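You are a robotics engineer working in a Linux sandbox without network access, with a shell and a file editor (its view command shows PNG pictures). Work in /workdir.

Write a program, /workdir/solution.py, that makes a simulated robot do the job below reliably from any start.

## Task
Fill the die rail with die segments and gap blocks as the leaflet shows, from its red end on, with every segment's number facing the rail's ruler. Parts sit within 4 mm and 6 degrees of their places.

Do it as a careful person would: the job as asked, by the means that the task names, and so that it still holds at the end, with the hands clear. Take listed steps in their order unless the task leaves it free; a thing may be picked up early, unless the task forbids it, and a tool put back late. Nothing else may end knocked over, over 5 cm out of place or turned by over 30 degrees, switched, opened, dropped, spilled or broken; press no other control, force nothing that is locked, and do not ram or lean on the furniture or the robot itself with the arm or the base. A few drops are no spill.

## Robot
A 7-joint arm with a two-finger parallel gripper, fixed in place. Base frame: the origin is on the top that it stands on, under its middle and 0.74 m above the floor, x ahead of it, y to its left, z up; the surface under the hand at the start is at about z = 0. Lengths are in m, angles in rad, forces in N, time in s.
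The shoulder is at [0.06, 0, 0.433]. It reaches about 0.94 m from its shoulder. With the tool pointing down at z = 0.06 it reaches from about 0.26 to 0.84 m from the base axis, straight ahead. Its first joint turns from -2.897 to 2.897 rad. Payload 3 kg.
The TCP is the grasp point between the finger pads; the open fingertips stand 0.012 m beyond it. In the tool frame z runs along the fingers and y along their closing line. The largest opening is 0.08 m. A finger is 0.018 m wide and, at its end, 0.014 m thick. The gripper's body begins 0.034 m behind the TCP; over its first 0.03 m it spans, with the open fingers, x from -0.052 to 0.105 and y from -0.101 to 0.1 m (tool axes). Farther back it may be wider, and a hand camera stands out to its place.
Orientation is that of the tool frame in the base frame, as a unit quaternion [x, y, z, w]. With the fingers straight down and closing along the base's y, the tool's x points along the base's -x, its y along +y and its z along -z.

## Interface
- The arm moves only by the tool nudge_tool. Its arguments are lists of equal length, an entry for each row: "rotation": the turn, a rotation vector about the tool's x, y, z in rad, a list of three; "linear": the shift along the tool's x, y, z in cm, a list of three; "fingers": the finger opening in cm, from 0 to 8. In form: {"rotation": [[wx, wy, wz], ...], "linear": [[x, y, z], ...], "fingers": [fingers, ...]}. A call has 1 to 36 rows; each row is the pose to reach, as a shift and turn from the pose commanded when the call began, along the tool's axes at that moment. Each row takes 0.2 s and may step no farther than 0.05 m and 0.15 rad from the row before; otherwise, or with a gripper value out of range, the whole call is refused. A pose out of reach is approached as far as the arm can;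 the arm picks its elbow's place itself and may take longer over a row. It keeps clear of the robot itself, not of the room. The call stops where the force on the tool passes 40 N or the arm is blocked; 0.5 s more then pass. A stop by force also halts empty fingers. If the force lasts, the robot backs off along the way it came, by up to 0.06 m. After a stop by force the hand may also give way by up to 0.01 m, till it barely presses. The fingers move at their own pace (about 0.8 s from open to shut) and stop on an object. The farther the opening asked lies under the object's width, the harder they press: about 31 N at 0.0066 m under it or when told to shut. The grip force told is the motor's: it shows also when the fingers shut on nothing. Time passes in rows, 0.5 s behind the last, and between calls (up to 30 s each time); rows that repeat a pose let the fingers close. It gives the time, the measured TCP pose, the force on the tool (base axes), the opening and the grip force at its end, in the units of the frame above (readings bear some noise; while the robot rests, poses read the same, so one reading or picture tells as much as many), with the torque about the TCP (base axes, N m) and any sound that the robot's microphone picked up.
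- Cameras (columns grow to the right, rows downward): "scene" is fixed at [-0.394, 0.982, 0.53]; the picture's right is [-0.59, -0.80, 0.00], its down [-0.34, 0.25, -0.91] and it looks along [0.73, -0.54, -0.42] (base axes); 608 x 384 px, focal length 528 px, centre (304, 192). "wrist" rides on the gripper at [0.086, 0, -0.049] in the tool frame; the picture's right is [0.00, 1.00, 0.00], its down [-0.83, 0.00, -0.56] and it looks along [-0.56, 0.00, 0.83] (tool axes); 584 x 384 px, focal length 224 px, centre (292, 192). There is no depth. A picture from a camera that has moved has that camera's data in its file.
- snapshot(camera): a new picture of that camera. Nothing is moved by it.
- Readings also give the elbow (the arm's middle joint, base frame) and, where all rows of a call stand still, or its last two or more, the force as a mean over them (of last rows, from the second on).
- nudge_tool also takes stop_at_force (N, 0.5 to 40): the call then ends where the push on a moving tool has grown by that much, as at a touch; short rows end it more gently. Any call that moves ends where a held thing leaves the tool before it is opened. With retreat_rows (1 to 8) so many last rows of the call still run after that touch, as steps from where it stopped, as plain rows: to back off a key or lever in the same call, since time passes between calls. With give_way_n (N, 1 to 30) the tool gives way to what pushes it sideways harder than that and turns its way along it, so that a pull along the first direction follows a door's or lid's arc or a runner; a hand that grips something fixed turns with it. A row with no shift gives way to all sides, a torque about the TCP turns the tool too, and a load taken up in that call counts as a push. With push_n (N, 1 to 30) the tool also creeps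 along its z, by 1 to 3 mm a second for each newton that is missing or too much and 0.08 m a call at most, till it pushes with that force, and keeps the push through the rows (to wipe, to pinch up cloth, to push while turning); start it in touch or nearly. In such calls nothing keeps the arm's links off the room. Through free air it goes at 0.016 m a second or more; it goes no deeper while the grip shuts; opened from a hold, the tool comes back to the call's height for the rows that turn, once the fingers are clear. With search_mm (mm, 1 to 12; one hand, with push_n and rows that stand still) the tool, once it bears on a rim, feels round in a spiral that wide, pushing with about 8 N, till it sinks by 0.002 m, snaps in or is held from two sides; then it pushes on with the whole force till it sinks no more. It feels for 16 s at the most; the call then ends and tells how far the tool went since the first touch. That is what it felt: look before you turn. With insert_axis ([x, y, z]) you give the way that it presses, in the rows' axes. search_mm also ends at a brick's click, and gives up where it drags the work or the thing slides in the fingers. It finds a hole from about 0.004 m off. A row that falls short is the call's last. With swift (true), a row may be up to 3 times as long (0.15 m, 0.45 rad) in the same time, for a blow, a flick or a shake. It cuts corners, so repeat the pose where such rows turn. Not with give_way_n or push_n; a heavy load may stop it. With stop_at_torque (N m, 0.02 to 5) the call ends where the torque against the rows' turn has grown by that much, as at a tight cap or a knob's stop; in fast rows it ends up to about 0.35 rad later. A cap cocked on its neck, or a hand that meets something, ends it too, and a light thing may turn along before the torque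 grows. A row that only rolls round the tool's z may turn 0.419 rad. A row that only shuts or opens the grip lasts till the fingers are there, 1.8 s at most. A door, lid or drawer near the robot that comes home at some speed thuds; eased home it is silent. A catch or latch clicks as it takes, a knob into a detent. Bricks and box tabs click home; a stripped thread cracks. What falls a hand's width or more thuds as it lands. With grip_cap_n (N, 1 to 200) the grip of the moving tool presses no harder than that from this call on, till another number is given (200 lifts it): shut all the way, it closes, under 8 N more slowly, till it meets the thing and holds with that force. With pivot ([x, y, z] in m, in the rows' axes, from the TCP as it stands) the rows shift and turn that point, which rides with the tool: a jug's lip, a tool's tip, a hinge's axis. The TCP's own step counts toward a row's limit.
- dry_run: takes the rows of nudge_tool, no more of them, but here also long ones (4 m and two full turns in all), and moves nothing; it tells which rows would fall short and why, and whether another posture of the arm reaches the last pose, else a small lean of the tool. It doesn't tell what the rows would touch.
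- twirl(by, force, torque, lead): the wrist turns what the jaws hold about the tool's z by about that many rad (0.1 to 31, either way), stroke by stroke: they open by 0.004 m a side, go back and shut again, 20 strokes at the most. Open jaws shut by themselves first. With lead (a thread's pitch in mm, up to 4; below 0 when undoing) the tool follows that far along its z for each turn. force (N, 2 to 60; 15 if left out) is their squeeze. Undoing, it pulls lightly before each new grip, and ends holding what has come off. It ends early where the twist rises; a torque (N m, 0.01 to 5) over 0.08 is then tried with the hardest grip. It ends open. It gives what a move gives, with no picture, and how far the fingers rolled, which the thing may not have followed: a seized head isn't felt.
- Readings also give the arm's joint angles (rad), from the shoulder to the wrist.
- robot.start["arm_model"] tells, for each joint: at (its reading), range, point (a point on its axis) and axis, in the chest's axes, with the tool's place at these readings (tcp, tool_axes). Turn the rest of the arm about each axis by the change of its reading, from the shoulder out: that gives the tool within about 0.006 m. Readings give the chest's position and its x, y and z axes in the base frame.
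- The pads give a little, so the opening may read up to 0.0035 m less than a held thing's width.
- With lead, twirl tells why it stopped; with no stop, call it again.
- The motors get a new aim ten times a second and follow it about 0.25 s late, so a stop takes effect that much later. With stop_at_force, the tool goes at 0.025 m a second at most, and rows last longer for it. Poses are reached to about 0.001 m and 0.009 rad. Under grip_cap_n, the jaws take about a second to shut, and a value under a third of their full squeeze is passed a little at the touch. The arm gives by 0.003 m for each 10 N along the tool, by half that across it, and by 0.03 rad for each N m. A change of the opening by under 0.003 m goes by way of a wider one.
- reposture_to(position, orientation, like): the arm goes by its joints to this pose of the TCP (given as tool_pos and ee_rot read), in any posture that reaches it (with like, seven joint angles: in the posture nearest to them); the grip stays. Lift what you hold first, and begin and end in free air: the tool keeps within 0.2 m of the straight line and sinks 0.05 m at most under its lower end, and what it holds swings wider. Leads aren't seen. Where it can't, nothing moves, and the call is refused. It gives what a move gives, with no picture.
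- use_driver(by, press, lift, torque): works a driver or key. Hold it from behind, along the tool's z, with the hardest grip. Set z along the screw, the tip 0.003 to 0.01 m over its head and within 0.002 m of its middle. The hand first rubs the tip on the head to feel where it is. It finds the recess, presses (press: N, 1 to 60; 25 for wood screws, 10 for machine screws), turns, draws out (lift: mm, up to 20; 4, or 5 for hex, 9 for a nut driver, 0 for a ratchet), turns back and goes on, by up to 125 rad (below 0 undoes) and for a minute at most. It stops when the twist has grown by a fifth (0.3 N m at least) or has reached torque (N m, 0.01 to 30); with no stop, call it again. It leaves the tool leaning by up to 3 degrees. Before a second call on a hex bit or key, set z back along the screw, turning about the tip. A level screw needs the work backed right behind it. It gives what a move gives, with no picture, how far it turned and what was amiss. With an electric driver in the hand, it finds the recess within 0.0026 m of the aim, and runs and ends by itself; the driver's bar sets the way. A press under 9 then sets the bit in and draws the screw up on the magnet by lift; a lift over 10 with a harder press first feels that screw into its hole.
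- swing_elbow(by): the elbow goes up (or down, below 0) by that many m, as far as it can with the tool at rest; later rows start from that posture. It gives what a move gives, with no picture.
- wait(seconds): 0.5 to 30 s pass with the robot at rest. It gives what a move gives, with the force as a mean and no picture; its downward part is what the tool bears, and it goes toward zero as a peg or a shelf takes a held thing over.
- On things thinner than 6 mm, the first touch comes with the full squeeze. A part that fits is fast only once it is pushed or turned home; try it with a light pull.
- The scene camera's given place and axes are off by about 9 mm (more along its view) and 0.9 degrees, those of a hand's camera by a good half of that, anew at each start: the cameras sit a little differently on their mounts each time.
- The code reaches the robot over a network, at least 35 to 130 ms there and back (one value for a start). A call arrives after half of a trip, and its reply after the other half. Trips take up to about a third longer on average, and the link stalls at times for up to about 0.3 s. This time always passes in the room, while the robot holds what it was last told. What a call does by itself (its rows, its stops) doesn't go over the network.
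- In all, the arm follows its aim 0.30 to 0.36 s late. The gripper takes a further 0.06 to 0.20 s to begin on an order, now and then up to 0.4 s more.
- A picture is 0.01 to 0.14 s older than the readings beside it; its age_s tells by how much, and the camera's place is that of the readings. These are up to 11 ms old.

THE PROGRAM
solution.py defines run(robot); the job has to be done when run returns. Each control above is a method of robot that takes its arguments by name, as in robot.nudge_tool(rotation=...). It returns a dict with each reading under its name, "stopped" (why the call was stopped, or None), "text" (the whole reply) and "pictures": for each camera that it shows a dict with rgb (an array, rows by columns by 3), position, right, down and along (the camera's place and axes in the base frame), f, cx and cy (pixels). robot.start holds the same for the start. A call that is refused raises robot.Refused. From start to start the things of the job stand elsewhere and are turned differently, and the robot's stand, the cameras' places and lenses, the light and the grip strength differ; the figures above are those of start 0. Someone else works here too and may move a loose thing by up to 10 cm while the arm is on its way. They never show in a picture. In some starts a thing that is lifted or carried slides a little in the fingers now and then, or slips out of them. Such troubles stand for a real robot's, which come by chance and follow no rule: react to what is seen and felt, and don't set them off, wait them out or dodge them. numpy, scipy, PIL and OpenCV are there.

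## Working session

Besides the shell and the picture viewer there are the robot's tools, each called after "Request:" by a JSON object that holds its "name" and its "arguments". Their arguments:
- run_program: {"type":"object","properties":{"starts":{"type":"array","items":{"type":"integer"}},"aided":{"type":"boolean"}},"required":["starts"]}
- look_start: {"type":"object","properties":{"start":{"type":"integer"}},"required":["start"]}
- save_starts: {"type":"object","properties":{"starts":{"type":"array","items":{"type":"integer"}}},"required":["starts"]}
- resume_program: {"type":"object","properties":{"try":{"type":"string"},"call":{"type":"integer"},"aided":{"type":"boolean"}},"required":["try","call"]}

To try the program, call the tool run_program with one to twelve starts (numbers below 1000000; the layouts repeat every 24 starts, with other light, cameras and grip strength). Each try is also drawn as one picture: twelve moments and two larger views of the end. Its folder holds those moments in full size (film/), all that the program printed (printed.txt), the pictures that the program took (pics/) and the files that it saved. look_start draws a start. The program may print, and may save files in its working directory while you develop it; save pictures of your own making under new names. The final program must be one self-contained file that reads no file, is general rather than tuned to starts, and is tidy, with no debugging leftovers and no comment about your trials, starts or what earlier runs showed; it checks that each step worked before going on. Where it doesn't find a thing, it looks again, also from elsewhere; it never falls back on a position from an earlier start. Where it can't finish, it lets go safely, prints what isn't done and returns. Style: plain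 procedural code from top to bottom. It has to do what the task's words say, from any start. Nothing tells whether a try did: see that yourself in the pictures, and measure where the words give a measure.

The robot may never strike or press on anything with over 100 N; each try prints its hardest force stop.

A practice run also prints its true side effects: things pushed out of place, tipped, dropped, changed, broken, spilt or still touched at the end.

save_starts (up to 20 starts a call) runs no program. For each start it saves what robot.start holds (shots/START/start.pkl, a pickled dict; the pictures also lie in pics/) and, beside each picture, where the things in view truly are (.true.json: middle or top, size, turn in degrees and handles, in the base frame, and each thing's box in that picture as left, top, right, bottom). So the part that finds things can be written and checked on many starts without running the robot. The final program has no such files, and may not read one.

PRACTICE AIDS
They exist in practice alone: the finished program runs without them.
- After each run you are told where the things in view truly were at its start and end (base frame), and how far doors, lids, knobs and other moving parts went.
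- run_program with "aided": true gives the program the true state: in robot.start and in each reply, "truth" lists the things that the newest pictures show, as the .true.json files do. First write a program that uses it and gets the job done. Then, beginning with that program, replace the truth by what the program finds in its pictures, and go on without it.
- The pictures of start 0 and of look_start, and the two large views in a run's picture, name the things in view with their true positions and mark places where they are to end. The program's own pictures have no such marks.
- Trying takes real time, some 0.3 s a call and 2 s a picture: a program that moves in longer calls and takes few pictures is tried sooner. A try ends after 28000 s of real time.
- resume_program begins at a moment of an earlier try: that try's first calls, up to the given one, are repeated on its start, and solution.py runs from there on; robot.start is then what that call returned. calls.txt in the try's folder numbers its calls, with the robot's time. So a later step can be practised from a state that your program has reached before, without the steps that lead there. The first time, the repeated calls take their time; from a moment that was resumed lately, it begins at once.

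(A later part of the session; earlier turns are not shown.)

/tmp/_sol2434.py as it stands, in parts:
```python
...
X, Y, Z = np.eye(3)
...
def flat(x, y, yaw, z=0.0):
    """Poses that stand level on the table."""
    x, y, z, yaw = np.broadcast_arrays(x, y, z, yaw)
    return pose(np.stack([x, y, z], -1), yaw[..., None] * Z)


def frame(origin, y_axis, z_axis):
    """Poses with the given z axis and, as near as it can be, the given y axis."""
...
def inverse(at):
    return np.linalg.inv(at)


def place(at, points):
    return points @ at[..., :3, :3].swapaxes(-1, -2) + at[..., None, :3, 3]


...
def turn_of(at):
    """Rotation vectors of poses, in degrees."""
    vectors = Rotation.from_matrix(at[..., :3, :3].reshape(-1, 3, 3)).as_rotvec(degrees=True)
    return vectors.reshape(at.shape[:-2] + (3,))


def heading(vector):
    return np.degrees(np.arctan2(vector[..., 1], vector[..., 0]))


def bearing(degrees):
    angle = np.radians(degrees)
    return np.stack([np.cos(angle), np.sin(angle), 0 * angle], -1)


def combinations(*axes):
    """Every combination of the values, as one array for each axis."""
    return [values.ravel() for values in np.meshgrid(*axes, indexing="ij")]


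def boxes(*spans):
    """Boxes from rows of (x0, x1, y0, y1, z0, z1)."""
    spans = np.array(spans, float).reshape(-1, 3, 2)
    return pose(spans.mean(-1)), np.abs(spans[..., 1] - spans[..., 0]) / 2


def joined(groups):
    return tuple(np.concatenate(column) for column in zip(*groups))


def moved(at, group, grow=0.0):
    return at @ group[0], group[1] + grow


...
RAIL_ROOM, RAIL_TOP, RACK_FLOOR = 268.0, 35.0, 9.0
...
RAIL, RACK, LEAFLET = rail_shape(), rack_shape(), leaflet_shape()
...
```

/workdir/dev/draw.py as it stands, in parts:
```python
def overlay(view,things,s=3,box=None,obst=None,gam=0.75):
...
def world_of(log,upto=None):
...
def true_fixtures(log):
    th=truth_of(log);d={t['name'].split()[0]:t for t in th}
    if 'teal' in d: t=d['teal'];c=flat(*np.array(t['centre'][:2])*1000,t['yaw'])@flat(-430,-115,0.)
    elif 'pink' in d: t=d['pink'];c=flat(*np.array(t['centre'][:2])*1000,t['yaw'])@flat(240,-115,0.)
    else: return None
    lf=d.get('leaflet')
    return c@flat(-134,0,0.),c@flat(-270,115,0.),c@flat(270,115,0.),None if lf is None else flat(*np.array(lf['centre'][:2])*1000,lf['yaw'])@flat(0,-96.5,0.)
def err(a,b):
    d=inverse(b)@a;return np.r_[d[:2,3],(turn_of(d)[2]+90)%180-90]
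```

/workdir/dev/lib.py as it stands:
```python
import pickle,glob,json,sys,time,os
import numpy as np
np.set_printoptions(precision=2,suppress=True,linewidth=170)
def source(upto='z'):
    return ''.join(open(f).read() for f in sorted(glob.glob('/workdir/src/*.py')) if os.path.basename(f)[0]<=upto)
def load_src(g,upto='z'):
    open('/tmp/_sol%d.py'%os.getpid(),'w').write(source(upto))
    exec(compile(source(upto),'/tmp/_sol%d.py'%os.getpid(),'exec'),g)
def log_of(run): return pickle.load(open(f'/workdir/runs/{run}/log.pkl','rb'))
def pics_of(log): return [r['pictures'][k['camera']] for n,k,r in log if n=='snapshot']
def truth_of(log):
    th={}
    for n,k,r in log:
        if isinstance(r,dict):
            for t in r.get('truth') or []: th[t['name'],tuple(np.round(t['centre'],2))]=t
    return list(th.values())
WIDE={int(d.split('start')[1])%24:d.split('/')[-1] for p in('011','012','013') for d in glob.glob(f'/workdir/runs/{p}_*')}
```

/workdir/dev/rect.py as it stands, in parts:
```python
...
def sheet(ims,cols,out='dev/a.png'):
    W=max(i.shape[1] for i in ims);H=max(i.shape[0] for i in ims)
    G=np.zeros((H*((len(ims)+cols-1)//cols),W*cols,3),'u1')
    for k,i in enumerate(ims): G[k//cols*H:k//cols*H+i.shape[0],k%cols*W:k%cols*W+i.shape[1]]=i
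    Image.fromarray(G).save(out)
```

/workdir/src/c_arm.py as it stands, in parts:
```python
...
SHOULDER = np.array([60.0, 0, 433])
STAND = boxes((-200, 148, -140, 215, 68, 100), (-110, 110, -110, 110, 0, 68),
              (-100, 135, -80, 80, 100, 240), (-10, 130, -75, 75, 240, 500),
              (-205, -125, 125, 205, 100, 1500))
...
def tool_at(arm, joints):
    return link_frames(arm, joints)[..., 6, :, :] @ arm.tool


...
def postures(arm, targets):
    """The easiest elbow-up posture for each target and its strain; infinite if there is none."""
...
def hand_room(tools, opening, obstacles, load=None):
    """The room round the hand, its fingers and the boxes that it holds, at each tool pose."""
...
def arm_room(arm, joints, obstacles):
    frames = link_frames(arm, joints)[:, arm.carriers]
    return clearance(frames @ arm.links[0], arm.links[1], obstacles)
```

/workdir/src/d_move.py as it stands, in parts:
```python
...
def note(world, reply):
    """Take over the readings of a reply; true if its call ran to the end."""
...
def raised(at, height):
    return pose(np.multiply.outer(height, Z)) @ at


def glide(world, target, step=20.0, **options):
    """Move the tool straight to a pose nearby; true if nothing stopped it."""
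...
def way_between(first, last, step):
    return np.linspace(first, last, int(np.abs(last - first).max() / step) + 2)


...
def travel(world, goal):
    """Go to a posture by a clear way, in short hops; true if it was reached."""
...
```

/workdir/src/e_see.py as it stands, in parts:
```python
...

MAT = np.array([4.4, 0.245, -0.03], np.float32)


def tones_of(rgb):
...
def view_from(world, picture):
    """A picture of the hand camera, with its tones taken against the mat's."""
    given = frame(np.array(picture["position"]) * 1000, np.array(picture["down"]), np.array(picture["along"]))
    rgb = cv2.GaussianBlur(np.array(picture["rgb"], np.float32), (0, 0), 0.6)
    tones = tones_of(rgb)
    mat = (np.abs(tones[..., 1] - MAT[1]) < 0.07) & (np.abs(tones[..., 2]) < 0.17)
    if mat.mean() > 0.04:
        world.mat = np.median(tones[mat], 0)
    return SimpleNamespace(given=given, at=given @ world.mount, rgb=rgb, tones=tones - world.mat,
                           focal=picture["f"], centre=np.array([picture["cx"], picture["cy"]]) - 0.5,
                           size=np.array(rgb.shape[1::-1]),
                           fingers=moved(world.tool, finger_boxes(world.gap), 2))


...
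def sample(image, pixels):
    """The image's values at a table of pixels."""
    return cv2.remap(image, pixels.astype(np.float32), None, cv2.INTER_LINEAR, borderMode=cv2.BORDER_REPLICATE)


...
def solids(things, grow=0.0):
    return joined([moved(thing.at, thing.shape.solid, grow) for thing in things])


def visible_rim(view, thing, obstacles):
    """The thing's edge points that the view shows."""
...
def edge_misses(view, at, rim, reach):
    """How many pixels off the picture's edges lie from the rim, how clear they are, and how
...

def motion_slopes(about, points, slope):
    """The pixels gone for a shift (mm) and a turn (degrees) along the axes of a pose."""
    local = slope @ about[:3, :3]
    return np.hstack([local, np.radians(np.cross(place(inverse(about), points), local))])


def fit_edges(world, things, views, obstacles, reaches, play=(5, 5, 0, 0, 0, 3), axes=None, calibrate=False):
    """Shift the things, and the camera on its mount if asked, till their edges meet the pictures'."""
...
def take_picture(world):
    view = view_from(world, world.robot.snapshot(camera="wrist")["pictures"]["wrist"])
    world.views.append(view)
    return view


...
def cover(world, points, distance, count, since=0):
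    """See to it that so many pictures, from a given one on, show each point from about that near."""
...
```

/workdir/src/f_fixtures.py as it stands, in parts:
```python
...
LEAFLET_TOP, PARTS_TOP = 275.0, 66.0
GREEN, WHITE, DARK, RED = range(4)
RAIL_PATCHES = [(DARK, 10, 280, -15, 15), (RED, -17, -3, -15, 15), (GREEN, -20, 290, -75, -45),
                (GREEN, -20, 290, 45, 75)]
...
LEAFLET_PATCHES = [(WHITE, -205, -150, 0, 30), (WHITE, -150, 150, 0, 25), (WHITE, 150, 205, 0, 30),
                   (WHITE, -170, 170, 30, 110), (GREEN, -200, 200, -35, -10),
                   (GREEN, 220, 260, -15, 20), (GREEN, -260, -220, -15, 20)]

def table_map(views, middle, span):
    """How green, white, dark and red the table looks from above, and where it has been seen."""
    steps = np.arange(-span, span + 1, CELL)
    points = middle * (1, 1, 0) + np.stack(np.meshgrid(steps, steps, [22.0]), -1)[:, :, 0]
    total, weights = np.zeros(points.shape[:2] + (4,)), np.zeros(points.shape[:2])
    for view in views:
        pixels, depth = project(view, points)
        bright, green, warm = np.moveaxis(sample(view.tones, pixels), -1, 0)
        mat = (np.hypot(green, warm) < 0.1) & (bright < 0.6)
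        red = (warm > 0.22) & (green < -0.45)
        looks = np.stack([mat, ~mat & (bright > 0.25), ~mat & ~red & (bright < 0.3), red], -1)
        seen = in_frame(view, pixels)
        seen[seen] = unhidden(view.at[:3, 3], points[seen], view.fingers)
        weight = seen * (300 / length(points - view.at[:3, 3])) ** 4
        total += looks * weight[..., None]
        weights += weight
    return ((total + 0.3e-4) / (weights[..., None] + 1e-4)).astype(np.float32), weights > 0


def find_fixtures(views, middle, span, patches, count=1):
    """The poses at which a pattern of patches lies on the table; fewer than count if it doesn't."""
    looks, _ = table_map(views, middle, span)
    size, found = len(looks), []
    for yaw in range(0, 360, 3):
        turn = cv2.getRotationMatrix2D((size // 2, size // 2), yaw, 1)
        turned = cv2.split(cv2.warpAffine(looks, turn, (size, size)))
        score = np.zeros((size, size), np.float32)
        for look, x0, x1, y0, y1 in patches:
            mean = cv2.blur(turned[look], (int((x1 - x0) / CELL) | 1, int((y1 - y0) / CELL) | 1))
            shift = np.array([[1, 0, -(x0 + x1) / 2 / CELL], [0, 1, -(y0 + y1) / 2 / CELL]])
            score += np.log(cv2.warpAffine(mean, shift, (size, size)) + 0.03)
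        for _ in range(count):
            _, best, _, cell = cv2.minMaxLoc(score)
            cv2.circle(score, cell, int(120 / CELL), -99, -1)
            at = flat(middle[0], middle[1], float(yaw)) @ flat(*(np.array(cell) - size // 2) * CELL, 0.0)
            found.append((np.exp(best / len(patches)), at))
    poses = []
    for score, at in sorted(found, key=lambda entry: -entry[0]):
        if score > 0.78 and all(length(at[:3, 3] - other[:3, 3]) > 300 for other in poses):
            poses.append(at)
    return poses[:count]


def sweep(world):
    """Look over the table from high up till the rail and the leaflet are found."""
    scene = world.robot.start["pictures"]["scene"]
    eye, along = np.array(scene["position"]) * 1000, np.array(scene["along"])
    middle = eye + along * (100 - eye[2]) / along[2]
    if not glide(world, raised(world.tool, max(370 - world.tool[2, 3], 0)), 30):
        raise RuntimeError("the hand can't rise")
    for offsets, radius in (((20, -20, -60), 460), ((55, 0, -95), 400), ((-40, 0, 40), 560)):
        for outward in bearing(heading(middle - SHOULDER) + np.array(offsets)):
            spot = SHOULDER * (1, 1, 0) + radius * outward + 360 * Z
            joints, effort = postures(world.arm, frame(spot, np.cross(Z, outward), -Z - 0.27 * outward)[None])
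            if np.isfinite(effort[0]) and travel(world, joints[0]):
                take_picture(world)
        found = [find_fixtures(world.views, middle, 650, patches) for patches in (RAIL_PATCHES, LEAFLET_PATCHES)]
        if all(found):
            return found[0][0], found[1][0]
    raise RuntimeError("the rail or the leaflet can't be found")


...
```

Request:
{"name": "run_program", "arguments": {"starts": [49,51,52,53,54,55,56,57,82,59,65,69], "aided": true}}

```text
start 49: the program ran to its end; ended at 103 s after 63 calls; force stops 0; side effects: none; picture: runs/015_start49/film.png
truly, at the start (base frame, m): red die segment middle [0.413, -0.291, 0.021], turned -89.0 degrees; white die segment middle [0.15, -0.158, 0.021], turned 108.0 degrees; gap block middle [0.653, -0.051, 0.015], turned -109.0 degrees; blue die segment middle [0.36, -0.26, 0.021], turned 177.0 degrees; orange die segment middle [0.665, -0.297, 0.021], turned -145.0 degrees; green die segment middle [0.503, -0.167, 0.016], turned -50.0 degrees; gap block middle [0.08, -0.306, 0.015], turned -47.0 degrees; purple die segment middle [0.595, -0.067, 0.021], turned -163.0 degrees; black die segment middle [0.544, -0.301, 0.016], turned 42.0 degrees
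truly, at the end (base frame, m): red die segment middle [0.413, -0.291, 0.021], turned -89.0 degrees; white die segment middle [0.15, -0.158, 0.021], turned 108.0 degrees; gap block middle [0.653, -0.051, 0.015], turned -109.0 degrees; blue die segment middle [0.36, -0.26, 0.021], turned 177.0 degrees; orange die segment middle [0.665, -0.297, 0.021], turned -145.0 degrees; green die segment middle [0.503, -0.167, 0.016], turned -50.0 degrees; gap block middle [0.08, -0.306, 0.015], turned -47.0 degrees; purple die segment middle [0.595, -0.067, 0.021], turned -163.0 degrees; black die segment middle [0.544, -0.301, 0.016], turned 42.0 degrees; leaflet middle [0.415, -0.444, 0.133], turned 179.0 degrees; pink die segment middle [0.64, -0.23, 0.03], turned -180.0 degrees; teal die segment middle [-0.03, -0.23, 0.03], turned -180.0 degrees
14 21 2
real 122 s, cpu 13 s

start 51: the program ran to its end; ended at 113 s after 63 calls; force stops 0; side effects: none; picture: runs/015_start51/film.png
truly, at the start (base frame, m): red die segment middle [0.753, 0.155, 0.021], turned 44.0 degrees; white die segment middle [0.478, -0.018, 0.021], turned -158.0 degrees; gap block middle [0.627, 0.377, 0.015], turned 81.0 degrees; blue die segment middle [0.538, 0.148, 0.021], turned -60.0 degrees; orange die segment middle [0.5, 0.337, 0.021], turned 107.0 degrees; green die segment middle [0.442, 0.028, 0.021], turned 45.0 degrees; gap block middle [0.327, -0.288, 0.015], turned 84.0 degrees; purple die segment middle [0.465, -0.098, 0.021], turned 143.0 degrees; black die segment middle [0.311, -0.384, 0.021], turned 128.0 degrees; leaflet middle [0.607, -0.196, 0.133], turned -124.0 degrees; teal die segment middle [0.177, -0.29, 0.03], turned -135.0 degrees
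truly, at the end (base frame, m): red die segment middle [0.753, 0.155, 0.021], turned 44.0 degrees; white die segment middle [0.478, -0.018, 0.021], turned -158.0 degrees; gap block middle [0.627, 0.377, 0.015], turned 81.0 degrees; blue die segment middle [0.538, 0.148, 0.021], turned -60.0 degrees; orange die segment middle [0.5, 0.337, 0.021], turned 107.0 degrees; green die segment middle [0.442, 0.028, 0.021], turned 45.0 degrees; gap block middle [0.327, -0.288, 0.015], turned 84.0 degrees; purple die segment middle [0.465, -0.098, 0.021], turned 143.0 degrees; black die segment middle [0.311, -0.384, 0.021], turned 128.0 degrees; leaflet middle [0.607, -0.196, 0.133], turned -124.0 degrees; teal die segment middle [0.177, -0.29, 0.03], turned -135.0 degrees
15 22 2
real 130 s, cpu 12 s

start 52: the program ran to its end; ended at 102 s after 68 calls; force stops 0; side effects: none; picture: runs/015_start52/film.png
truly, at the start (base frame, m): red die segment middle [0.388, 0.456, 0.021], turned 80.0 degrees; white die segment middle [0.265, 0.233, 0.021], turned -126.0 degrees; gap block middle [0.275, 0.636, 0.016], turned 26.0 degrees; blue die segment middle [0.401, -0.044, 0.016], turned 32.0 degrees; orange die segment middle [0.414, 0.704, 0.021], turned -50.0 degrees; green die segment middle [0.279, 0.077, 0.021], turned -14.0 degrees; gap block middle [0.387, 0.065, 0.015], turned 168.0 degrees; purple die segment middle [0.252, 0.547, 0.021], turned -48.0 degrees; black die segment middle [0.329, 0.316, 0.021], turned 7.0 degrees; pink die segment middle [0.33, 0.54, 0.03], turned -90.0 degrees
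truly, at the end (base frame, m): red die segment middle [0.388, 0.456, 0.021], turned 80.0 degrees; white die segment middle [0.265, 0.233, 0.021], turned -126.0 degrees; gap block middle [0.275, 0.636, 0.016], turned 26.0 degrees; blue die segment middle [0.401, -0.044, 0.016], turned 32.0 degrees; orange die segment middle [0.414, 0.704, 0.021], turned -50.0 degrees; green die segment middle [0.279, 0.077, 0.021], turned -14.0 degrees; gap block middle [0.387, 0.065, 0.015], turned 168.0 degrees; purple die segment middle [0.252, 0.547, 0.021], turned -48.0 degrees; black die segment middle [0.329, 0.316, 0.021], turned 7.0 degrees; leaflet middle [0.554, 0.235, 0.133], turned -99.0 degrees; pink die segment middle [0.33, 0.54, 0.03], turned -90.0 degrees; teal die segment middle [0.33, -0.13, 0.03], turned -90.0 degrees
13 22 2
real 124 s, cpu 13 s

start 53: the program ran to its end; ended at 103 s after 63 calls; force stops 0; side effects: none; picture: runs/015_start53/film.png
truly, at the start (base frame, m): red die segment middle [0.759, 0.185, 0.016], turned -178.0 degrees; white die segment middle [0.166, -0.071, 0.021], turned -5.0 degrees; gap block middle [0.455, 0.051, 0.015], turned 165.0 degrees; blue die segment middle [0.366, -0.249, 0.021], turned 45.0 degrees; orange die segment middle [0.632, 0.278, 0.021], turned 173.0 degrees; green die segment middle [0.407, -0.159, 0.021], turned 13.0 degrees; gap block middle [0.309, -0.339, 0.015], turned -132.0 degrees; purple die segment middle [0.549, -0.062, 0.021], turned 28.0 degrees; black die segment middle [0.276, -0.07, 0.021], turned 88.0 degrees; pink die segment middle [0.651, 0.184, 0.03], turned -135.0 degrees; leaflet middle [0.722, -0.087, 0.133], turned -133.0 degrees
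truly, at the end (base frame, m): red die segment middle [0.759, 0.185, 0.016], turned -178.0 degrees; white die segment middle [0.166, -0.071, 0.021], turned -5.0 degrees; gap block middle [0.455, 0.051, 0.015], turned 165.0 degrees; blue die segment middle [0.366, -0.249, 0.021], turned 45.0 degrees; orange die segment middle [0.632, 0.278, 0.021], turned 173.0 degrees; green die segment middle [0.407, -0.159, 0.021], turned 13.0 degrees; gap block middle [0.309, -0.339, 0.015], turned -132.0 degrees; purple die segment middle [0.549, -0.062, 0.021], turned 28.0 degrees; black die segment middle [0.276, -0.07, 0.021], turned 88.0 degrees; leaflet middle [0.722, -0.087, 0.133], turned -133.0 degrees; pink die segment middle [0.651, 0.184, 0.03], turned -135.0 degrees
13 24 2
real 135 s, cpu 14 s

start 54: the program ran to its end; ended at 106 s after 65 calls; force stops 0; side effects: none; picture: runs/015_start54/film.png
truly, at the start (base frame, m): red die segment middle [0.177, 0.418, 0.021], turned 35.0 degrees; white die segment middle [0.179, 0.354, 0.021], turned -11.0 degrees; gap block middle [0.316, 0.402, 0.015], turned 78.0 degrees; blue die segment middle [0.339, 0.061, 0.021], turned -150.0 degrees; orange die segment middle [0.299, 0.68, 0.021], turned -3.0 degrees; green die segment middle [0.284, -0.031, 0.021], turned -51.0 degrees; gap block middle [0.309, 0.123, 0.015], turned -33.0 degrees; purple die segment middle [0.055, 0.663, 0.021], turned 7.0 degrees; black die segment middle [0.174, 0.516, 0.021], turned 138.0 degrees; leaflet middle [0.46, 0.351, 0.133], turned -93.0 degrees; teal die segment middle [0.23, -0.03, 0.03], turned -90.0 degrees
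truly, at the end (base frame, m): red die segment middle [0.177, 0.418, 0.021], turned 35.0 degrees; white die segment middle [0.179, 0.354, 0.021], turned -11.0 degrees; gap block middle [0.316, 0.402, 0.015], turned 78.0 degrees; blue die segment middle [0.339, 0.061, 0.021], turned -150.0 degrees; orange die segment middle [0.299, 0.68, 0.021], turned -3.0 degrees; green die segment middle [0.284, -0.031, 0.021], turned -51.0 degrees; gap block middle [0.309, 0.123, 0.015], turned -33.0 degrees; purple die segment middle [0.055, 0.663, 0.021], turned 7.0 degrees; black die segment middle [0.174, 0.516, 0.021], turned 138.0 degrees; leaflet middle [0.46, 0.351, 0.133], turned -93.0 degrees; teal die segment middle [0.23, -0.03, 0.03], turned -90.0 degrees; pink die segment middle [0.23, 0.64, 0.03], turned -90.0 degrees
13 22 2
real 135 s, cpu 14 s

start 55: the program ran to its end; ended at 120 s after 76 calls; force stops 0; side effects: none; picture: runs/015_start55/film.png
truly, at the start (base frame, m): red die segment middle [0.292, 0.468, 0.021], turned 162.0 degrees; white die segment middle [0.048, 0.235, 0.021], turned 29.0 degrees; gap block middle [0.339, 0.778, 0.015], turned -30.0 degrees; blue die segment middle [0.381, 0.068, 0.021], turned 122.0 degrees; orange die segment middle [0.313, 0.637, 0.021], turned 176.0 degrees; green die segment middle [0.185, -0.054, 0.021], turned -180.0 degrees; gap block middle [0.394, -0.008, 0.015], turned -51.0 degrees; purple die segment middle [0.194, 0.375, 0.021], turned -113.0 degrees; black die segment middle [0.25, 0.373, 0.021], turned -91.0 degrees; leaflet middle [0.448, 0.364, 0.133], turned -93.0 degrees; pink die segment middle [0.23, 0.59, 0.03], turned -90.0 degrees
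truly, at the end (base frame, m): red die segment middle [0.292, 0.468, 0.021], turned 162.0 degrees; white die segment middle [0.048, 0.235, 0.021], turned 29.0 degrees; gap block middle [0.339, 0.778, 0.015], turned -30.0 degrees; blue die segment middle [0.381, 0.068, 0.021], turned 122.0 degrees; orange die segment middle [0.313, 0.637, 0.021], turned 176.0 degrees; green die segment middle [0.185, -0.054, 0.021], turned -180.0 degrees; gap block middle [0.394, -0.008, 0.015], turned -51.0 degrees; purple die segment middle [0.194, 0.375, 0.021], turned -113.0 degrees; black die segment middle [0.25, 0.373, 0.021], turned -91.0 degrees; leaflet middle [0.448, 0.364, 0.133], turned -93.0 degrees; pink die segment middle [0.23, 0.59, 0.03], turned -90.0 degrees; teal die segment middle [0.23, -0.08, 0.03], turned -90.0 degrees
15 23 2
real 135 s, cpu 13 s

start 56: the program ran to its end; ended at 109 s after 69 calls; force stops 0; side effects: none; picture: runs/015_start56/film.png
truly, at the start (base frame, m): red die segment middle [0.469, 0.168, 0.021], turned -149.0 degrees; white die segment middle [0.736, -0.232, 0.016], turned -35.0 degrees; gap block middle [0.266, -0.053, 0.015], turned 124.0 degrees; blue die segment middle [0.559, -0.168, 0.021], turned -59.0 degrees; orange die segment middle [0.485, -0.145, 0.021], turned -150.0 degrees; green die segment middle [0.605, -0.208, 0.03], turned 133.0 degrees; gap block middle [0.643, -0.407, 0.015], turned 100.0 degrees; purple die segment middle [0.693, -0.177, 0.021], turned -105.0 degrees; black die segment middle [0.578, -0.103, 0.021], turned 138.0 degrees; pink die segment middle [0.382, 0.014, 0.03], turned -45.0 degrees
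truly, at the end (base frame, m): red die segment middle [0.469, 0.168, 0.021], turned -149.0 degrees; white die segment middle [0.736, -0.232, 0.016], turned -35.0 degrees; gap block middle [0.266, -0.053, 0.015], turned 124.0 degrees; blue die segment middle [0.559, -0.168, 0.021], turned -59.0 degrees; orange die segment middle [0.485, -0.145, 0.021], turned -150.0 degrees; green die segment middle [0.605, -0.208, 0.03], turned 133.0 degrees; gap block middle [0.643, -0.407, 0.015], turned 100.0 degrees; purple die segment middle [0.693, -0.177, 0.021], turned -105.0 degrees; black die segment middle [0.578, -0.103, 0.021], turned 138.0 degrees; leaflet middle [0.777, -0.033, 0.133], turned -41.0 degrees
13 24 2
real 129 s, cpu 13 s

start 57: the program ran to its end; ended at 114 s after 67 calls; force stops 0; side effects: none; picture: runs/015_start57/film.png
truly, at the start (base frame, m): red die segment middle [0.343, 0.65, 0.021], turned 153.0 degrees; white die segment middle [0.212, 0.334, 0.021], turned 56.0 degrees; gap block middle [0.133, 0.791, 0.015], turned -103.0 degrees; blue die segment middle [0.209, 0.164, 0.016], turned 118.0 degrees; orange die segment middle [0.35, 0.4, 0.021], turned 33.0 degrees; green die segment middle [0.206, 0.098, 0.016], turned 114.0 degrees; gap block middle [0.353, 0.095, 0.015], turned -148.0 degrees; purple die segment middle [0.085, 0.581, 0.021], turned -169.0 degrees; black die segment middle [0.283, 0.374, 0.021], turned 62.0 degrees; leaflet middle [0.502, 0.291, 0.133], turned -87.0 degrees; pink die segment middle [0.28, 0.64, 0.03], turned -90.0 degrees
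truly, at the end (base frame, m): red die segment middle [0.343, 0.65, 0.021], turned 153.0 degrees; white die segment middle [0.212, 0.334, 0.021], turned 56.0 degrees; gap block middle [0.133, 0.791, 0.015], turned -103.0 degrees; blue die segment middle [0.209, 0.164, 0.016], turned 118.0 degrees; orange die segment middle [0.35, 0.4, 0.021], turned 33.0 degrees; green die segment middle [0.206, 0.098, 0.016], turned 114.0 degrees; gap block middle [0.353, 0.095, 0.015], turned -148.0 degrees; purple die segment middle [0.085, 0.581, 0.021], turned -169.0 degrees; black die segment middle [0.283, 0.374, 0.021], turned 62.0 degrees; leaflet middle [0.502, 0.291, 0.133], turned -87.0 degrees; teal die segment middle [0.28, -0.03, 0.03], turned -90.0 degrees
14 24 2
real 132 s, cpu 14 s

start 82: the program ran to its end; ended at 88 s after 56 calls; force stops 0; side effects: none; picture: runs/015_start82/film.png
truly, at the start (base frame, m): red die segment middle [0.4, 0.449, 0.021], turned -123.0 degrees; white die segment middle [0.251, 0.049, 0.021], turned -105.0 degrees; gap block middle [0.152, 0.456, 0.015], turned -138.0 degrees; blue die segment middle [0.397, 0.238, 0.021], turned 61.0 degrees; orange die segment middle [0.25, 0.363, 0.016], turned 3.0 degrees; green die segment middle [0.321, 0.223, 0.021], turned -89.0 degrees; gap block middle [0.217, -0.163, 0.015], turned 142.0 degrees; purple die segment middle [0.424, 0.359, 0.021], turned -102.0 degrees; black die segment middle [0.457, -0.023, 0.021], turned -130.0 degrees; leaflet middle [0.587, 0.234, 0.133], turned -90.0 degrees; pink die segment middle [0.33, 0.49, 0.03], turned -90.0 degrees
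truly, at the end (base frame, m): red die segment middle [0.4, 0.449, 0.021], turned -123.0 degrees; white die segment middle [0.251, 0.049, 0.021], turned -105.0 degrees; gap block middle [0.152, 0.456, 0.015], turned -138.0 degrees; blue die segment middle [0.397, 0.238, 0.021], turned 61.0 degrees; orange die segment middle [0.25, 0.363, 0.016], turned 3.0 degrees; green die segment middle [0.321, 0.223, 0.021], turned -89.0 degrees; gap block middle [0.217, -0.163, 0.015], turned 142.0 degrees; purple die segment middle [0.424, 0.359, 0.021], turned -102.0 degrees; black die segment middle [0.457, -0.023, 0.021], turned -130.0 degrees; leaflet middle [0.587, 0.234, 0.133], turned -90.0 degrees; teal die segment middle [0.33, -0.18, 0.03], turned -90.0 degrees
12 19 2
real 110 s, cpu 12 s

start 59: the program ran to its end; ended at 92 s after 57 calls; force stops 0; side effects: none; picture: runs/015_start59/film.png
truly, at the start (base frame, m): red die segment middle [0.395, 0.549, 0.021], turned -165.0 degrees; white die segment middle [0.492, 0.016, 0.021], turned -144.0 degrees; gap block middle [0.279, 0.508, 0.015], turned 115.0 degrees; blue die segment middle [0.266, 0.364, 0.021], turned 114.0 degrees; orange die segment middle [0.264, 0.459, 0.016], turned -90.0 degrees; green die segment middle [0.366, 0.298, 0.021], turned 78.0 degrees; gap block middle [0.4, 0.214, 0.015], turned 114.0 degrees; purple die segment middle [0.383, 0.705, 0.021], turned 141.0 degrees; black die segment middle [0.513, -0.071, 0.021], turned -105.0 degrees; pink die segment middle [0.33, 0.59, 0.03], turned -90.0 degrees; leaflet middle [0.574, 0.327, 0.133], turned -79.0 degrees
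truly, at the end (base frame, m): red die segment middle [0.395, 0.549, 0.021], turned -165.0 degrees; white die segment middle [0.492, 0.016, 0.021], turned -144.0 degrees; gap block middle [0.279, 0.508, 0.015], turned 115.0 degrees; blue die segment middle [0.266, 0.364, 0.021], turned 114.0 degrees; orange die segment middle [0.264, 0.459, 0.016], turned -90.0 degrees; green die segment middle [0.366, 0.298, 0.021], turned 78.0 degrees; gap block middle [0.4, 0.214, 0.015], turned 114.0 degrees; purple die segment middle [0.383, 0.705, 0.021], turned 141.0 degrees; black die segment middle [0.513, -0.071, 0.021], turned -105.0 degrees; leaflet middle [0.574, 0.327, 0.133], turned -79.0 degrees; teal die segment middle [0.33, -0.08, 0.03], turned -90.0 degrees; pink die segment middle [0.33, 0.59, 0.03], turned -90.0 degrees
13 20 2
real 110 s, cpu 13 s

start 65: the program ran to its end; ended at 102 s after 56 calls; force stops 0; side effects: none; picture: runs/015_start65/film.png
truly, at the start (base frame, m): red die segment middle [0.28, 0.322, 0.016], turned 176.0 degrees; white die segment middle [0.417, -0.051, 0.021], turned -177.0 degrees; gap block middle [0.201, 0.754, 0.015], turned 78.0 degrees; blue die segment middle [0.388, 0.269, 0.021], turned -131.0 degrees; orange die segment middle [0.411, 0.685, 0.021], turned 27.0 degrees; green die segment middle [0.207, -0.05, 0.021], turned -6.0 degrees; gap block middle [0.264, 0.102, 0.016], turned -55.0 degrees; purple die segment middle [0.289, 0.367, 0.021], turned 93.0 degrees; black die segment middle [0.273, 0.206, 0.021], turned -123.0 degrees
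truly, at the end (base frame, m): red die segment middle [0.28, 0.322, 0.016], turned 176.0 degrees; white die segment middle [0.417, -0.051, 0.021], turned -177.0 degrees; gap block middle [0.201, 0.754, 0.015], turned 78.0 degrees; blue die segment middle [0.388, 0.269, 0.021], turned -131.0 degrees; orange die segment middle [0.411, 0.685, 0.021], turned 27.0 degrees; green die segment middle [0.207, -0.05, 0.021], turned -6.0 degrees; gap block middle [0.264, 0.102, 0.016], turned -55.0 degrees; purple die segment middle [0.289, 0.367, 0.021], turned 93.0 degrees; black die segment middle [0.273, 0.206, 0.021], turned -123.0 degrees; leaflet middle [0.572, 0.434, 0.133], turned -93.0 degrees; pink die segment middle [0.33, 0.59, 0.03], turned -90.0 degrees
11 19 2
real 115 s, cpu 12 s

start 69: the program ran to its end; ended at 91 s after 58 calls; force stops 0; side effects: none; picture: runs/015_start69/film.png
truly, at the start (base frame, m): red die segment middle [0.425, -0.324, 0.021], turned 115.0 degrees; white die segment middle [0.274, -0.367, 0.021], turned -115.0 degrees; gap block middle [0.713, -0.086, 0.015], turned 5.0 degrees; blue die segment middle [0.333, -0.225, 0.018], turned -33.0 degrees; orange die segment middle [0.652, -0.346, 0.021], turned -72.0 degrees; green die segment middle [0.185, -0.231, 0.016], turned 87.0 degrees; gap block middle [0.19, -0.431, 0.015], turned 77.0 degrees; purple die segment middle [0.416, -0.234, 0.021], turned -51.0 degrees; black die segment middle [0.093, -0.343, 0.021], turned -174.0 degrees
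truly, at the end (base frame, m): red die segment middle [0.425, -0.324, 0.021], turned 115.0 degrees; white die segment middle [0.274, -0.367, 0.021], turned -115.0 degrees; gap block middle [0.713, -0.086, 0.015], turned 5.0 degrees; blue die segment middle [0.333, -0.225, 0.018], turned -33.0 degrees; orange die segment middle [0.652, -0.346, 0.021], turned -72.0 degrees; green die segment middle [0.185, -0.231, 0.016], turned 87.0 degrees; gap block middle [0.19, -0.431, 0.015], turned 77.0 degrees; purple die segment middle [0.416, -0.234, 0.021], turned -51.0 degrees; black die segment middle [0.093, -0.343, 0.021], turned -174.0 degrees; leaflet middle [0.492, -0.51, 0.133], turned 176.0 degrees; pink die segment middle [0.64, -0.28, 0.03], turned -180.0 degrees
13 20 2
real 110 s, cpu 12 s
```

```bash
cd /workdir; python - <<'EOF'
import sys;sys.path.insert(0,'dev')
from lib import *
for d in sorted(glob.glob('runs/01[45]_*')):
    log=log_of(d[5:]);last={}
    for i,(n,k,r) in enumerate(log):
        if isinstance(r,tuple): print(d,i,n,r)
        else:
            if r.get('stopped'): print(d,i,r['stopped'])
            f=np.linalg.norm(r.get('contact_force',[0]))
            if f>3.5: print(d,i,n,'force',r['contact_force'])
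            for t in r.get('truth') or []:
                if t['name']=='gap block': continue
                c=np.r_[np.array(t['centre'])*1000,t['yaw']]
                if t['name'] in last and np.abs(c-last[t['name']]).max()>1.5: print(d,i,n,t['name'],last[t['name']],c)
                last[t['name']]=c
EOF
```

```text
runs/015_start56 39 reposture_to leaflet [777. -43. 133. -39.] [777. -33. 133. -41.]
```

```bash
cd /workdir; cat > dev/t_x.py <<'EOF'
from lib import *
load_src(globals());exec(open('dev/draw.py').read())
log=log_of('015_start56');w=world_of(log,1);tr=true_fixtures(log[:30])
print(open('runs/015_start56/out.txt').read()[:500],tr[3][:3,3],turn_of(tr[3]))
lf=SimpleNamespace(shape=LEAFLET,at=tr[3]);ob=solids([lf])
for i,(n,k,r) in enumerate(log[:44]):
    if n=='reposture_to':
        q0=w.joints;note(w,r)
        if i>28:
            Q=way_between(q0,w.joints,.02)
            print(i,r['time_s'],w.tool[:3,3],w.tool[:3,2],w.joints,'hand',hand_room(tool_at(w.arm,Q),80.,ob).min().round(1),'arm',arm_room(w.arm,Q,ob).min().round(1),r['contact_force'],[ (t['centre'],t['yaw']) for t in r.get('truth') or [] if t['name']=='leaflet'])
    elif n=='nudge_tool': note(w,r)
    elif i>28: print(i,n,[ (t['centre'],t['yaw']) for t in r.get('truth') or [] if t['name']=='leaflet'])
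EOF
python dev/t_x.py
```

```text
survey 13 [ 6.13681623  6.0406517  -6.82366462] [ 0.08639708 -0.30915186 -0.27303169] [(array([ 375.60701743, -141.50661243]), np.float64(-45.0619915116749)), (array([ 840.0652881 , -179.10927035]), np.float64(-26.62678440855817)), (array([360.88452806,  36.21166736]), np.float64(134.99283750574304)), (array([ 742.73456685, -346.08818722]), np.float64(-45.0535170463797))]
leaf True
leaf True

13 24 2
 [ 716.27 -117.99    0.  ] [  0.   0. -39.]
29 snapshot [([0.777, -0.043, 0.133], -39.0)]
30 52.5 [ 429.9 -193.3  137.2] [-0. -0. -1.] [-0.45  0.32 -0.02  2.63  0.03  0.19  0.02] hand 12.0 arm 12.0 [0.9, 0.6, 0.5] [([0.777, -0.043, 0.133], -39.0)]
31 snapshot [([0.777, -0.043, 0.133], -39.0)]
32 54.2 [ 510.1 -263.4  135.6] [-0.  0. -1.] [-0.5   0.49 -0.03  2.29  0.03  0.36 -0.03] hand 12.0 arm 12.0 [0.4, 0.1, 0.3] [([0.777, -0.043, 0.133], -39.0)]
33 55.7 [ 571.3 -335.6  136.9] [-0.  0. -1.] [-0.57  0.66 -0.01  1.95  0.01  0.54 -0.07] hand 12.0 arm 12.0 [-0.1, -0.4, 0.0] [([0.777, -0.043, 0.133], -39.0)]
34 snapshot [([0.777, -0.043, 0.133], -39.0)]
35 59.8 [ 565.  -323.2  137.3] [-0. -0. -1.] [-0.57  0.63  0.    2.   -0.01  0.51 -2.14] hand 12.0 arm 12.0 [0.4, 0.3, 0.1] [([0.777, -0.043, 0.133], -39.0)]
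36 snapshot [([0.777, -0.043, 0.133], -39.0)]
37 61.7 [ 564.8 -322.7  176.7] [-0. -0. -1.] [-0.58  0.54  0.01  2.03 -0.01  0.57 -2.13] hand 12.0 arm 12.0 [-1.0, 0.0, -0.4] [([0.777, -0.043, 0.133], -39.0)]
38 64.3 [582.7 -48.5 155.4] [-0. -0. -1.] [-0.12  0.44  0.02  2.29 -0.02  0.4  -1.65] hand 12.0 arm 12.0 [0.1, -0.6, -0.6] [([0.777, -0.043, 0.133], -39.0)]
39 67.0 [469.2 167.  140.7] [-0. -0. -1.] [ 0.4   0.35 -0.01  2.56  0.02  0.23 -1.19] hand -18.8 arm 12.0 [-0.3, 0.1, -0.5] [([0.777, -0.033, 0.133], -41.0)]
40 snapshot [([0.777, -0.033, 0.133], -41.0)]
41 70.9 [469.5 168.6 141.1] [ 0.  0. -1.] [ 0.33  0.35  0.05  2.56 -0.07  0.23 -3.23] hand 12.0 arm 12.0 [0.4, -0.2, -0.3] [([0.777, -0.033, 0.133], -41.0)]
42 snapshot [([0.777, -0.033, 0.133], -41.0)]
43 75.6 [430.9  43.6 135.7] [-0.17  0.03 -0.98] [ 0.08  0.28  0.04  2.67  0.11  0.37 -0.78] hand 12.0 arm 12.0 [-0.4, 0.1, 0.1] [([0.777, -0.033, 0.133], -41.0)]
```

```bash
cd /workdir; cat > dev/t_x.py <<'EOF'
from lib import *
load_src(globals());exec(open('dev/draw.py').read())
from rect import sheet
log=log_of('015_start56');w=world_of(log);V=w.views[1:4]
r=find_fixtures(V,w.look,650,LEAFLET_PATCHES);print(r[0][:3,3],turn_of(r[0]))
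m,seen=table_map(V,w.look,650)
im=(m@np.array([[0,120,0],[255,255,255],[60,60,120],[255,0,0]])).clip(0,255).astype('u1')[::-1]
lf=SimpleNamespace(shape=LEAFLET,at=r[0])
sheet([cv2.resize(im,None,fx=1.47,fy=1.47)]+[overlay(v,[lf],1) for v in V],2)
EOF
python dev/t_x.py
```

```text
[ 838.5  -181.44    0.  ] [  0.   0. -24.]
```

View /workdir/dev/a.png

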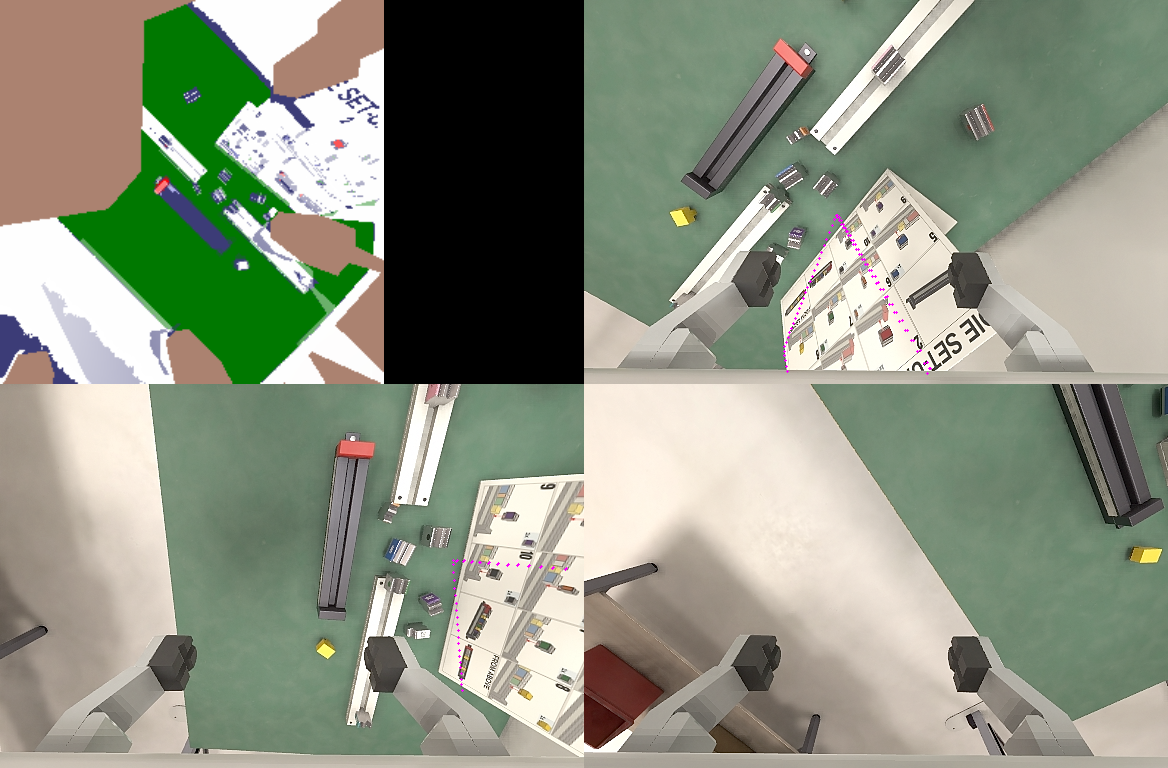

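```bash
cd /workdir; cat >> dev/t_x.py <<'EOF'
for at in (r[0],flat(716,-118,-39.)):
    out=[]
    for look,x0,x1,y0,y1 in LEAFLET_PATCHES:
        P=place(at,np.column_stack(combinations(np.arange(x0,x1,5.),np.arange(y0,y1,5.),0)))
        c=((P[:,:2]-w.look[:2]+650)/5)[None];out.append(sample(m,c)[0,:,look].mean())
    print(np.array(out),np.exp(np.log(np.array(out)+.03).mean()))
print(w.look)
EOF
python dev/t_x.py
```

```text
[ 838.5  -181.44    0.  ] [  0.   0. -24.]
[0.57 0.82 0.9  0.93 0.45 0.96 0.96] 0.8034852
[0.72 0.89 0.78 0.89 0.78 0.3  1.  ] 0.756163
[ 465.89 -157.84  100.  ]
```

```bash
cd /workdir; python - <<'EOF'
s=open('/workdir/src/f_fixtures.py').read()
a=s.index('RAIL_PATCHES =');b=s.index('def table_map')
s=s[:a]+'''# How each fixture looks from above: a height, and patches (look, x0, x1, y0, y1) at that height.
RAIL_LOOK = 36, [(DARK, 10, 280, -15, 15), (RED, -17, -3, -15, 15), (GREEN, -20, 290, -75, -45),
                 (GREEN, -20, 290, 45, 75)]
RACK_LOOK = 21, [(WHITE, -200, -150, -25, 25), (WHITE, -150, 150, -25, 25), (WHITE, 150, 200, -25, 25),
                 (GREEN, -200, 200, 40, 60), (GREEN, -200, 200, -60, -40),
                 (GREEN, 205, 245, -40, 40), (GREEN, -245, -205, -40, 40)]
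LEAFLET_LOOK = 10, [(WHITE, -205, -150, 5, 30), (WHITE, -150, 150, 5, 25), (WHITE, 150, 205, 5, 30),
                    (GREEN, -210, -70, -30, -5), (GREEN, -70, 70, -30, -5), (GREEN, 70, 210, -30, -5),
                    (GREEN, 220, 260, -5, 20), (GREEN, -260, -220, -5, 20)]


'''+s[b:]
s=s.replace('''def table_map(views, middle, span):
    """How green, white, dark and red the table looks from above, and where it has been seen."""''','''def table_map(views, middle, span, height):
    """How green, white, dark and red the table looks from above."""''').replace("[22.0]","[height]").replace(".astype(np.float32), weights > 0",".astype(np.float32)")
s=s.replace('''def find_fixtures(views, middle, span, patches, count=1):
    """The poses at which a pattern of patches lies on the table; fewer than count if it doesn't."""
    looks, _ = table_map(views, middle, span)
''','''def find_fixtures(views, middle, shape, pattern, count=1):
    """The fixtures of one shape that the pictures show round a point; count of them at most."""
    height, patches = pattern
    looks = table_map(views, middle, 680, height)
''').replace("            poses.append(at)\n    return poses[:count]","            poses.append(at)\n            print('found', round(score, 2))  # DEV\n    return [SimpleNamespace(shape=shape, at=at) for at in poses[:count]]")
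s=s[:s.index('def sweep')]+'''def find_rail(world):
    """Look over the table from high up, beginning where the room's camera looks, till the rail is found."""
    scene = world.robot.start["pictures"]["scene"]
    eye, along = np.array(scene["position"]) * 1000, np.array(scene["along"])
    middle = eye + along * (100 - eye[2]) / along[2]
    glide(world, raised(world.tool, max(370 - world.tool[2, 3], 0)), 30)
    for offsets, radius in (((15, -25), 440), ((-65, 0, 50), 380), ((40, 0, -40, -90), 560)):
        for outward in bearing(heading(middle - SHOULDER) + np.array(offsets)):
            spot = SHOULDER * (1, 1, 0) + radius * outward + 360 * Z
            joints, effort = postures(world.arm, frame(spot, np.cross(Z, outward), -Z - 0.3 * outward)[None])
            if np.isfinite(effort[0]) and travel(world, joints[0]):
                take_picture(world)
        for rail in find_fixtures(world.views, middle, RAIL, RAIL_LOOK):
            return rail
    raise RuntimeError("the rail can't be found")


def bench(world, lengthwise, crosswise, height=20.0):
    """A grid of points laid out from the middle of the rail."""
    grid = combinations(RAIL_ROOM / 2 + np.asarray(lengthwise), crosswise, height)
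    return place(world.rail.at, np.column_stack(grid))


def set_walls(world):
    """Keep the arm off its stand, the leaflet and all that lies behind the leaflet."""
    back = place(inverse(world.rail.at) @ world.leaflet.at, 193 * Y[None])[0, 1]
    world.walls = joined([STAND, solids([world.leaflet], 5),
                          moved(world.rail.at, boxes((-2000, 2000, back, back + 200, 0, 2000)))])


def fit_fixtures(world, reaches):
    fit_edges(world, world.fixtures, world.views, solids(world.fixtures, -0.6), reaches, calibrate=True)
    set_walls(world)


def survey(world):
    """Find and measure the rail, the leaflet and the racks, and calibrate the camera on them."""
    world.rail = find_rail(world)
    for count, crosswise in ((2, [130]), (3, [200]), (5, [50, 280])):
        cover(world, bench(world, np.linspace(-420, 420, 5), crosswise), 400, count)
        middle = bench(world, 0, 150)[0]
        leaflets = find_fixtures(world.views, middle, LEAFLET, LEAFLET_LOOK)
        world.racks = find_fixtures(world.views, middle, RACK, RACK_LOOK, 2)
        if leaflets and len(world.racks) == 2:
            world.leaflet, world.fixtures = leaflets[0], [world.rail] + leaflets + world.racks
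            fit_fixtures(world, (12, 12, 10, 10, 8, 8, 6, 6, 4, 4, 3, 3, 2))
            if min(edge_support(thing, world.views, solids(world.fixtures, -0.6)) for thing in world.fixtures) > 0.45:
                break
    else:
        raise RuntimeError("the leaflet or a rack can't be found")
    world.floor = PARTS_TOP
    cover(world, bench(world, (-130, 0, 130), 0, RAIL_TOP), 170, 2)
    fit_fixtures(world, (4, 3, 3, 2, 2, 1.5, 1.5, 1.5))
'''
open('/workdir/src/f_fixtures.py','w').write(s)
s=open('/workdir/src/e_see.py').read()
s=s.replace("size=np.array(rgb.shape[1::-1]),","size=np.array(rgb.shape[1::-1]) - (0, HAND_ROWS),").replace("MAT = np.array([4.4, 0.245, -0.03], np.float32)\n","MAT = np.array([4.4, 0.245, -0.03], np.float32)\nHAND_ROWS = 30\n")
s=s.replace('''def motion_slopes''','''def edge_support(thing, views, obstacles):
    """The share of the thing's visible rim that has an edge on it in the pictures."""
    hits = [np.zeros(1)]
    for view in views:
        rim = visible_rim(view, thing, obstacles)
        if len(rim):
            miss, clear = edge_misses(view, thing.at, rim, 2.5)[:2]
            hits.append((np.abs(miss) < 1.2) & (clear > 0.1))
    return np.concatenate(hits).mean()


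def motion_slopes''')
open('/workdir/src/e_see.py','w').write(s)
EOF
cat > dev/t_find.py <<'EOF'
from lib import *
load_src(globals());exec(open('dev/draw.py').read())
import io,contextlib
for d in sorted(glob.glob('runs/'+sys.argv[1])):
    log=log_of(d[5:]);w=world_of(log);w.views=w.views[1:];allv=w.views;w.views=allv[:9];tr=true_fixtures(log[:30]) or true_fixtures(log);t=time.time();o=io.StringIO()
    with contextlib.redirect_stdout(o):
        w.rail=find_fixtures(w.views[:3],w.look,RAIL,RAIL_LOOK)[0];print('|');mid=bench(w,0,150)[0]
        racks=find_fixtures(w.views,mid,RACK,RACK_LOOK,2);print('|');lf=find_fixtures(w.views,mid,LEAFLET,LEAFLET_LOOK)
    w.leaflet=lf[0];w.fixtures=[w.rail]+lf+racks
    fit_fixtures(w,(12,12,10,10,8,8,6,6,4,4,3,3,2));sup=np.array([edge_support(x,w.views,solids(w.fixtures,-.6)) for x in w.fixtures])
    bad=SimpleNamespace(shape=LEAFLET,at=lf[0].at@flat(60,10,6.));fit_edges(w,[bad],w.views,solids([bad],-.6),(10,8,6,4,3,2))
    print(d[5:],o.getvalue().replace('\n',' ').replace('found ',''),'sup',sup,'bad %.2f'%edge_support(bad,w.views,solids([bad],-.6)),end=' ')
    w.views=allv[:14]
    for v in allv: v.at=v.given@w.mount
    fit_fixtures(w,(4,3,3,2,2,1.5,1.5,1.5))
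    print('rail',err(w.rail.at,tr[0]),'leaf',err(lf[0].at,tr[3]).round(1),w.mount[:3,3].round(1),turn_of(w.mount).round(1),'%.0fs'%(time.time()-t))
    pickle.dump((w.mount,[x.at for x in w.fixtures]),open(d+'/fix.pkl','wb'))
EOF
python dev/t_find.py '01[45]_*' | sed 's/array//g'
```

```text
014_start48 0.97 | 0.93 0.9 | 0.96 0.95  sup [0.85 0.83 0.89 0.87] bad 0.26 rail [-0.58  0.1   0.02] leaf [-0.4 -0.  -0.3] [ 1.1  3.5 -3.2] [ 0.1  0.2 -0.1] 8s
014_start50 0.99 | 0.88 0.86 | 0.97 0.8  sup [0.87 0.91 0.84 0.81] bad 0.56 rail [-0.55  0.27  0.11] leaf [-0.4  1.2 -0.1] [-2.4  2.7  4.1] [0.1 0.3 0.1] 8s
015_start49 0.89 | 0.86 0.82 | 0.92 0.91  sup [0.85 0.32 0.94 0.88] bad 0.26 rail [-0.03 -0.3   0.06] leaf [-260.9 -156.4   -1.4] [ 0.   7.8 -0.7] [-0.  -0.2 -0.7] 8s
015_start51 0.88 | 0.91 0.84 | 0.93 0.92  sup [0.9  0.23 0.88 0.87] bad 0.18 rail [-0.36  0.16  0.03] leaf [-373.8  -48.8  -10.2] [  3.8  -1.  -14.7] [ 0.2 -0.1 -0.2] 7s
015_start52 0.89 | 0.89 0.89 | 0.94 0.85 0.79  sup [0.88 0.86 0.83 0.84] bad 0.26 rail [ 0.24 -0.25  0.03] leaf [ 0.7 -0.2  0.2] [  0.7   2.2 -10.1] [0.1 0.3 0. ] 7s
015_start53 0.96 | 0.94 0.93 | 0.94 0.94 0.8  sup [0.88 0.46 0.89 0.86] bad 0.21 rail [-0.01 -0.42  0.1 ] leaf [-188.6 -169.    -1.9] [ 1.2 -2.2 -5.1] [ 0.5  0.2 -0.4] 7s
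015_start54 0.89 | 0.9 0.89 | 0.97 0.93  sup [0.82 0.33 0.9  0.81] bad 0.22 rail [0.24 0.07 0.06] leaf [-316.6 -120.3    3.7] [  4.8   3.6 -12. ] [0.1 0.2 0.1] 7s
015_start55 0.9 | 0.9 0.88 | 0.99 0.95  sup [0.74 0.92 0.86 0.8 ] bad 0.27 rail [0.43 0.48 0.02] leaf [ 0.1 -0.   0.1] [-0.5  0.2 -4.1] [ 0.3  0.3 -0. ] 6s
015_start56 1.02 | 0.91 0.8 | 0.96 0.92  sup [0.87 0.3  0.86 0.83] bad 0.28 rail [-0.24 -0.49  0.01] leaf [-380.4  -75.4   -5. ] [ 6.2  6.  -6.7] [ 0.1 -0.3 -0.3] 5s
015_start57 0.99 | 0.91 0.89 | 0.96 0.95 0.78  sup [0.81 0.28 0.89 0.82] bad 0.24 rail [0.02 0.21 0.07] leaf [-407. -132.   -5.] [1.9 4.  4.4] [-0.  -0.4 -0.2] 5s
015_start59 0.88 | 0.91 0.9 | 0.97 0.88 0.85  sup [0.82 0.19 0.89 0.82] bad 0.17 rail [0.06 0.17 0.02] leaf [ 199.7 -217.5  -12. ] [-0.8  3.2 -5.3] [ 0.6  0.1 -0. ] 8s
015_start65 0.91 | 0.96 0.87 | 0.98 0.79  sup [0.83 0.87 0.85 0.85] bad 0.31 rail [ 0.25 -0.22  0.02] leaf [-0.6  0.3 -0.1] [-1.6 -1.  -7.8] [-0.1  0.2 -0.7] 7s
015_start69 0.93 | 0.92 0.9 | 0.95 0.92  sup [0.83 0.91 0.91 0.89] bad 0.39 rail [ 0.31 -0.24  0.09] leaf [ 0.5  0.7 -0.2] [-3.4  3.1 -1.7] [ 0.1  0.1 -0.2] 7s
015_start82 0.84 | 0.95 0.9 | 0.97 0.96 0.81  sup [0.78 0.91 0.78 0.82] bad 0.56 rail [-0.1   0.15 -0.01] leaf [-0.1  0.6 -0. ] [0.2 1.4 9.4] [ 0.3  0.2 -0.1] 7s
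```

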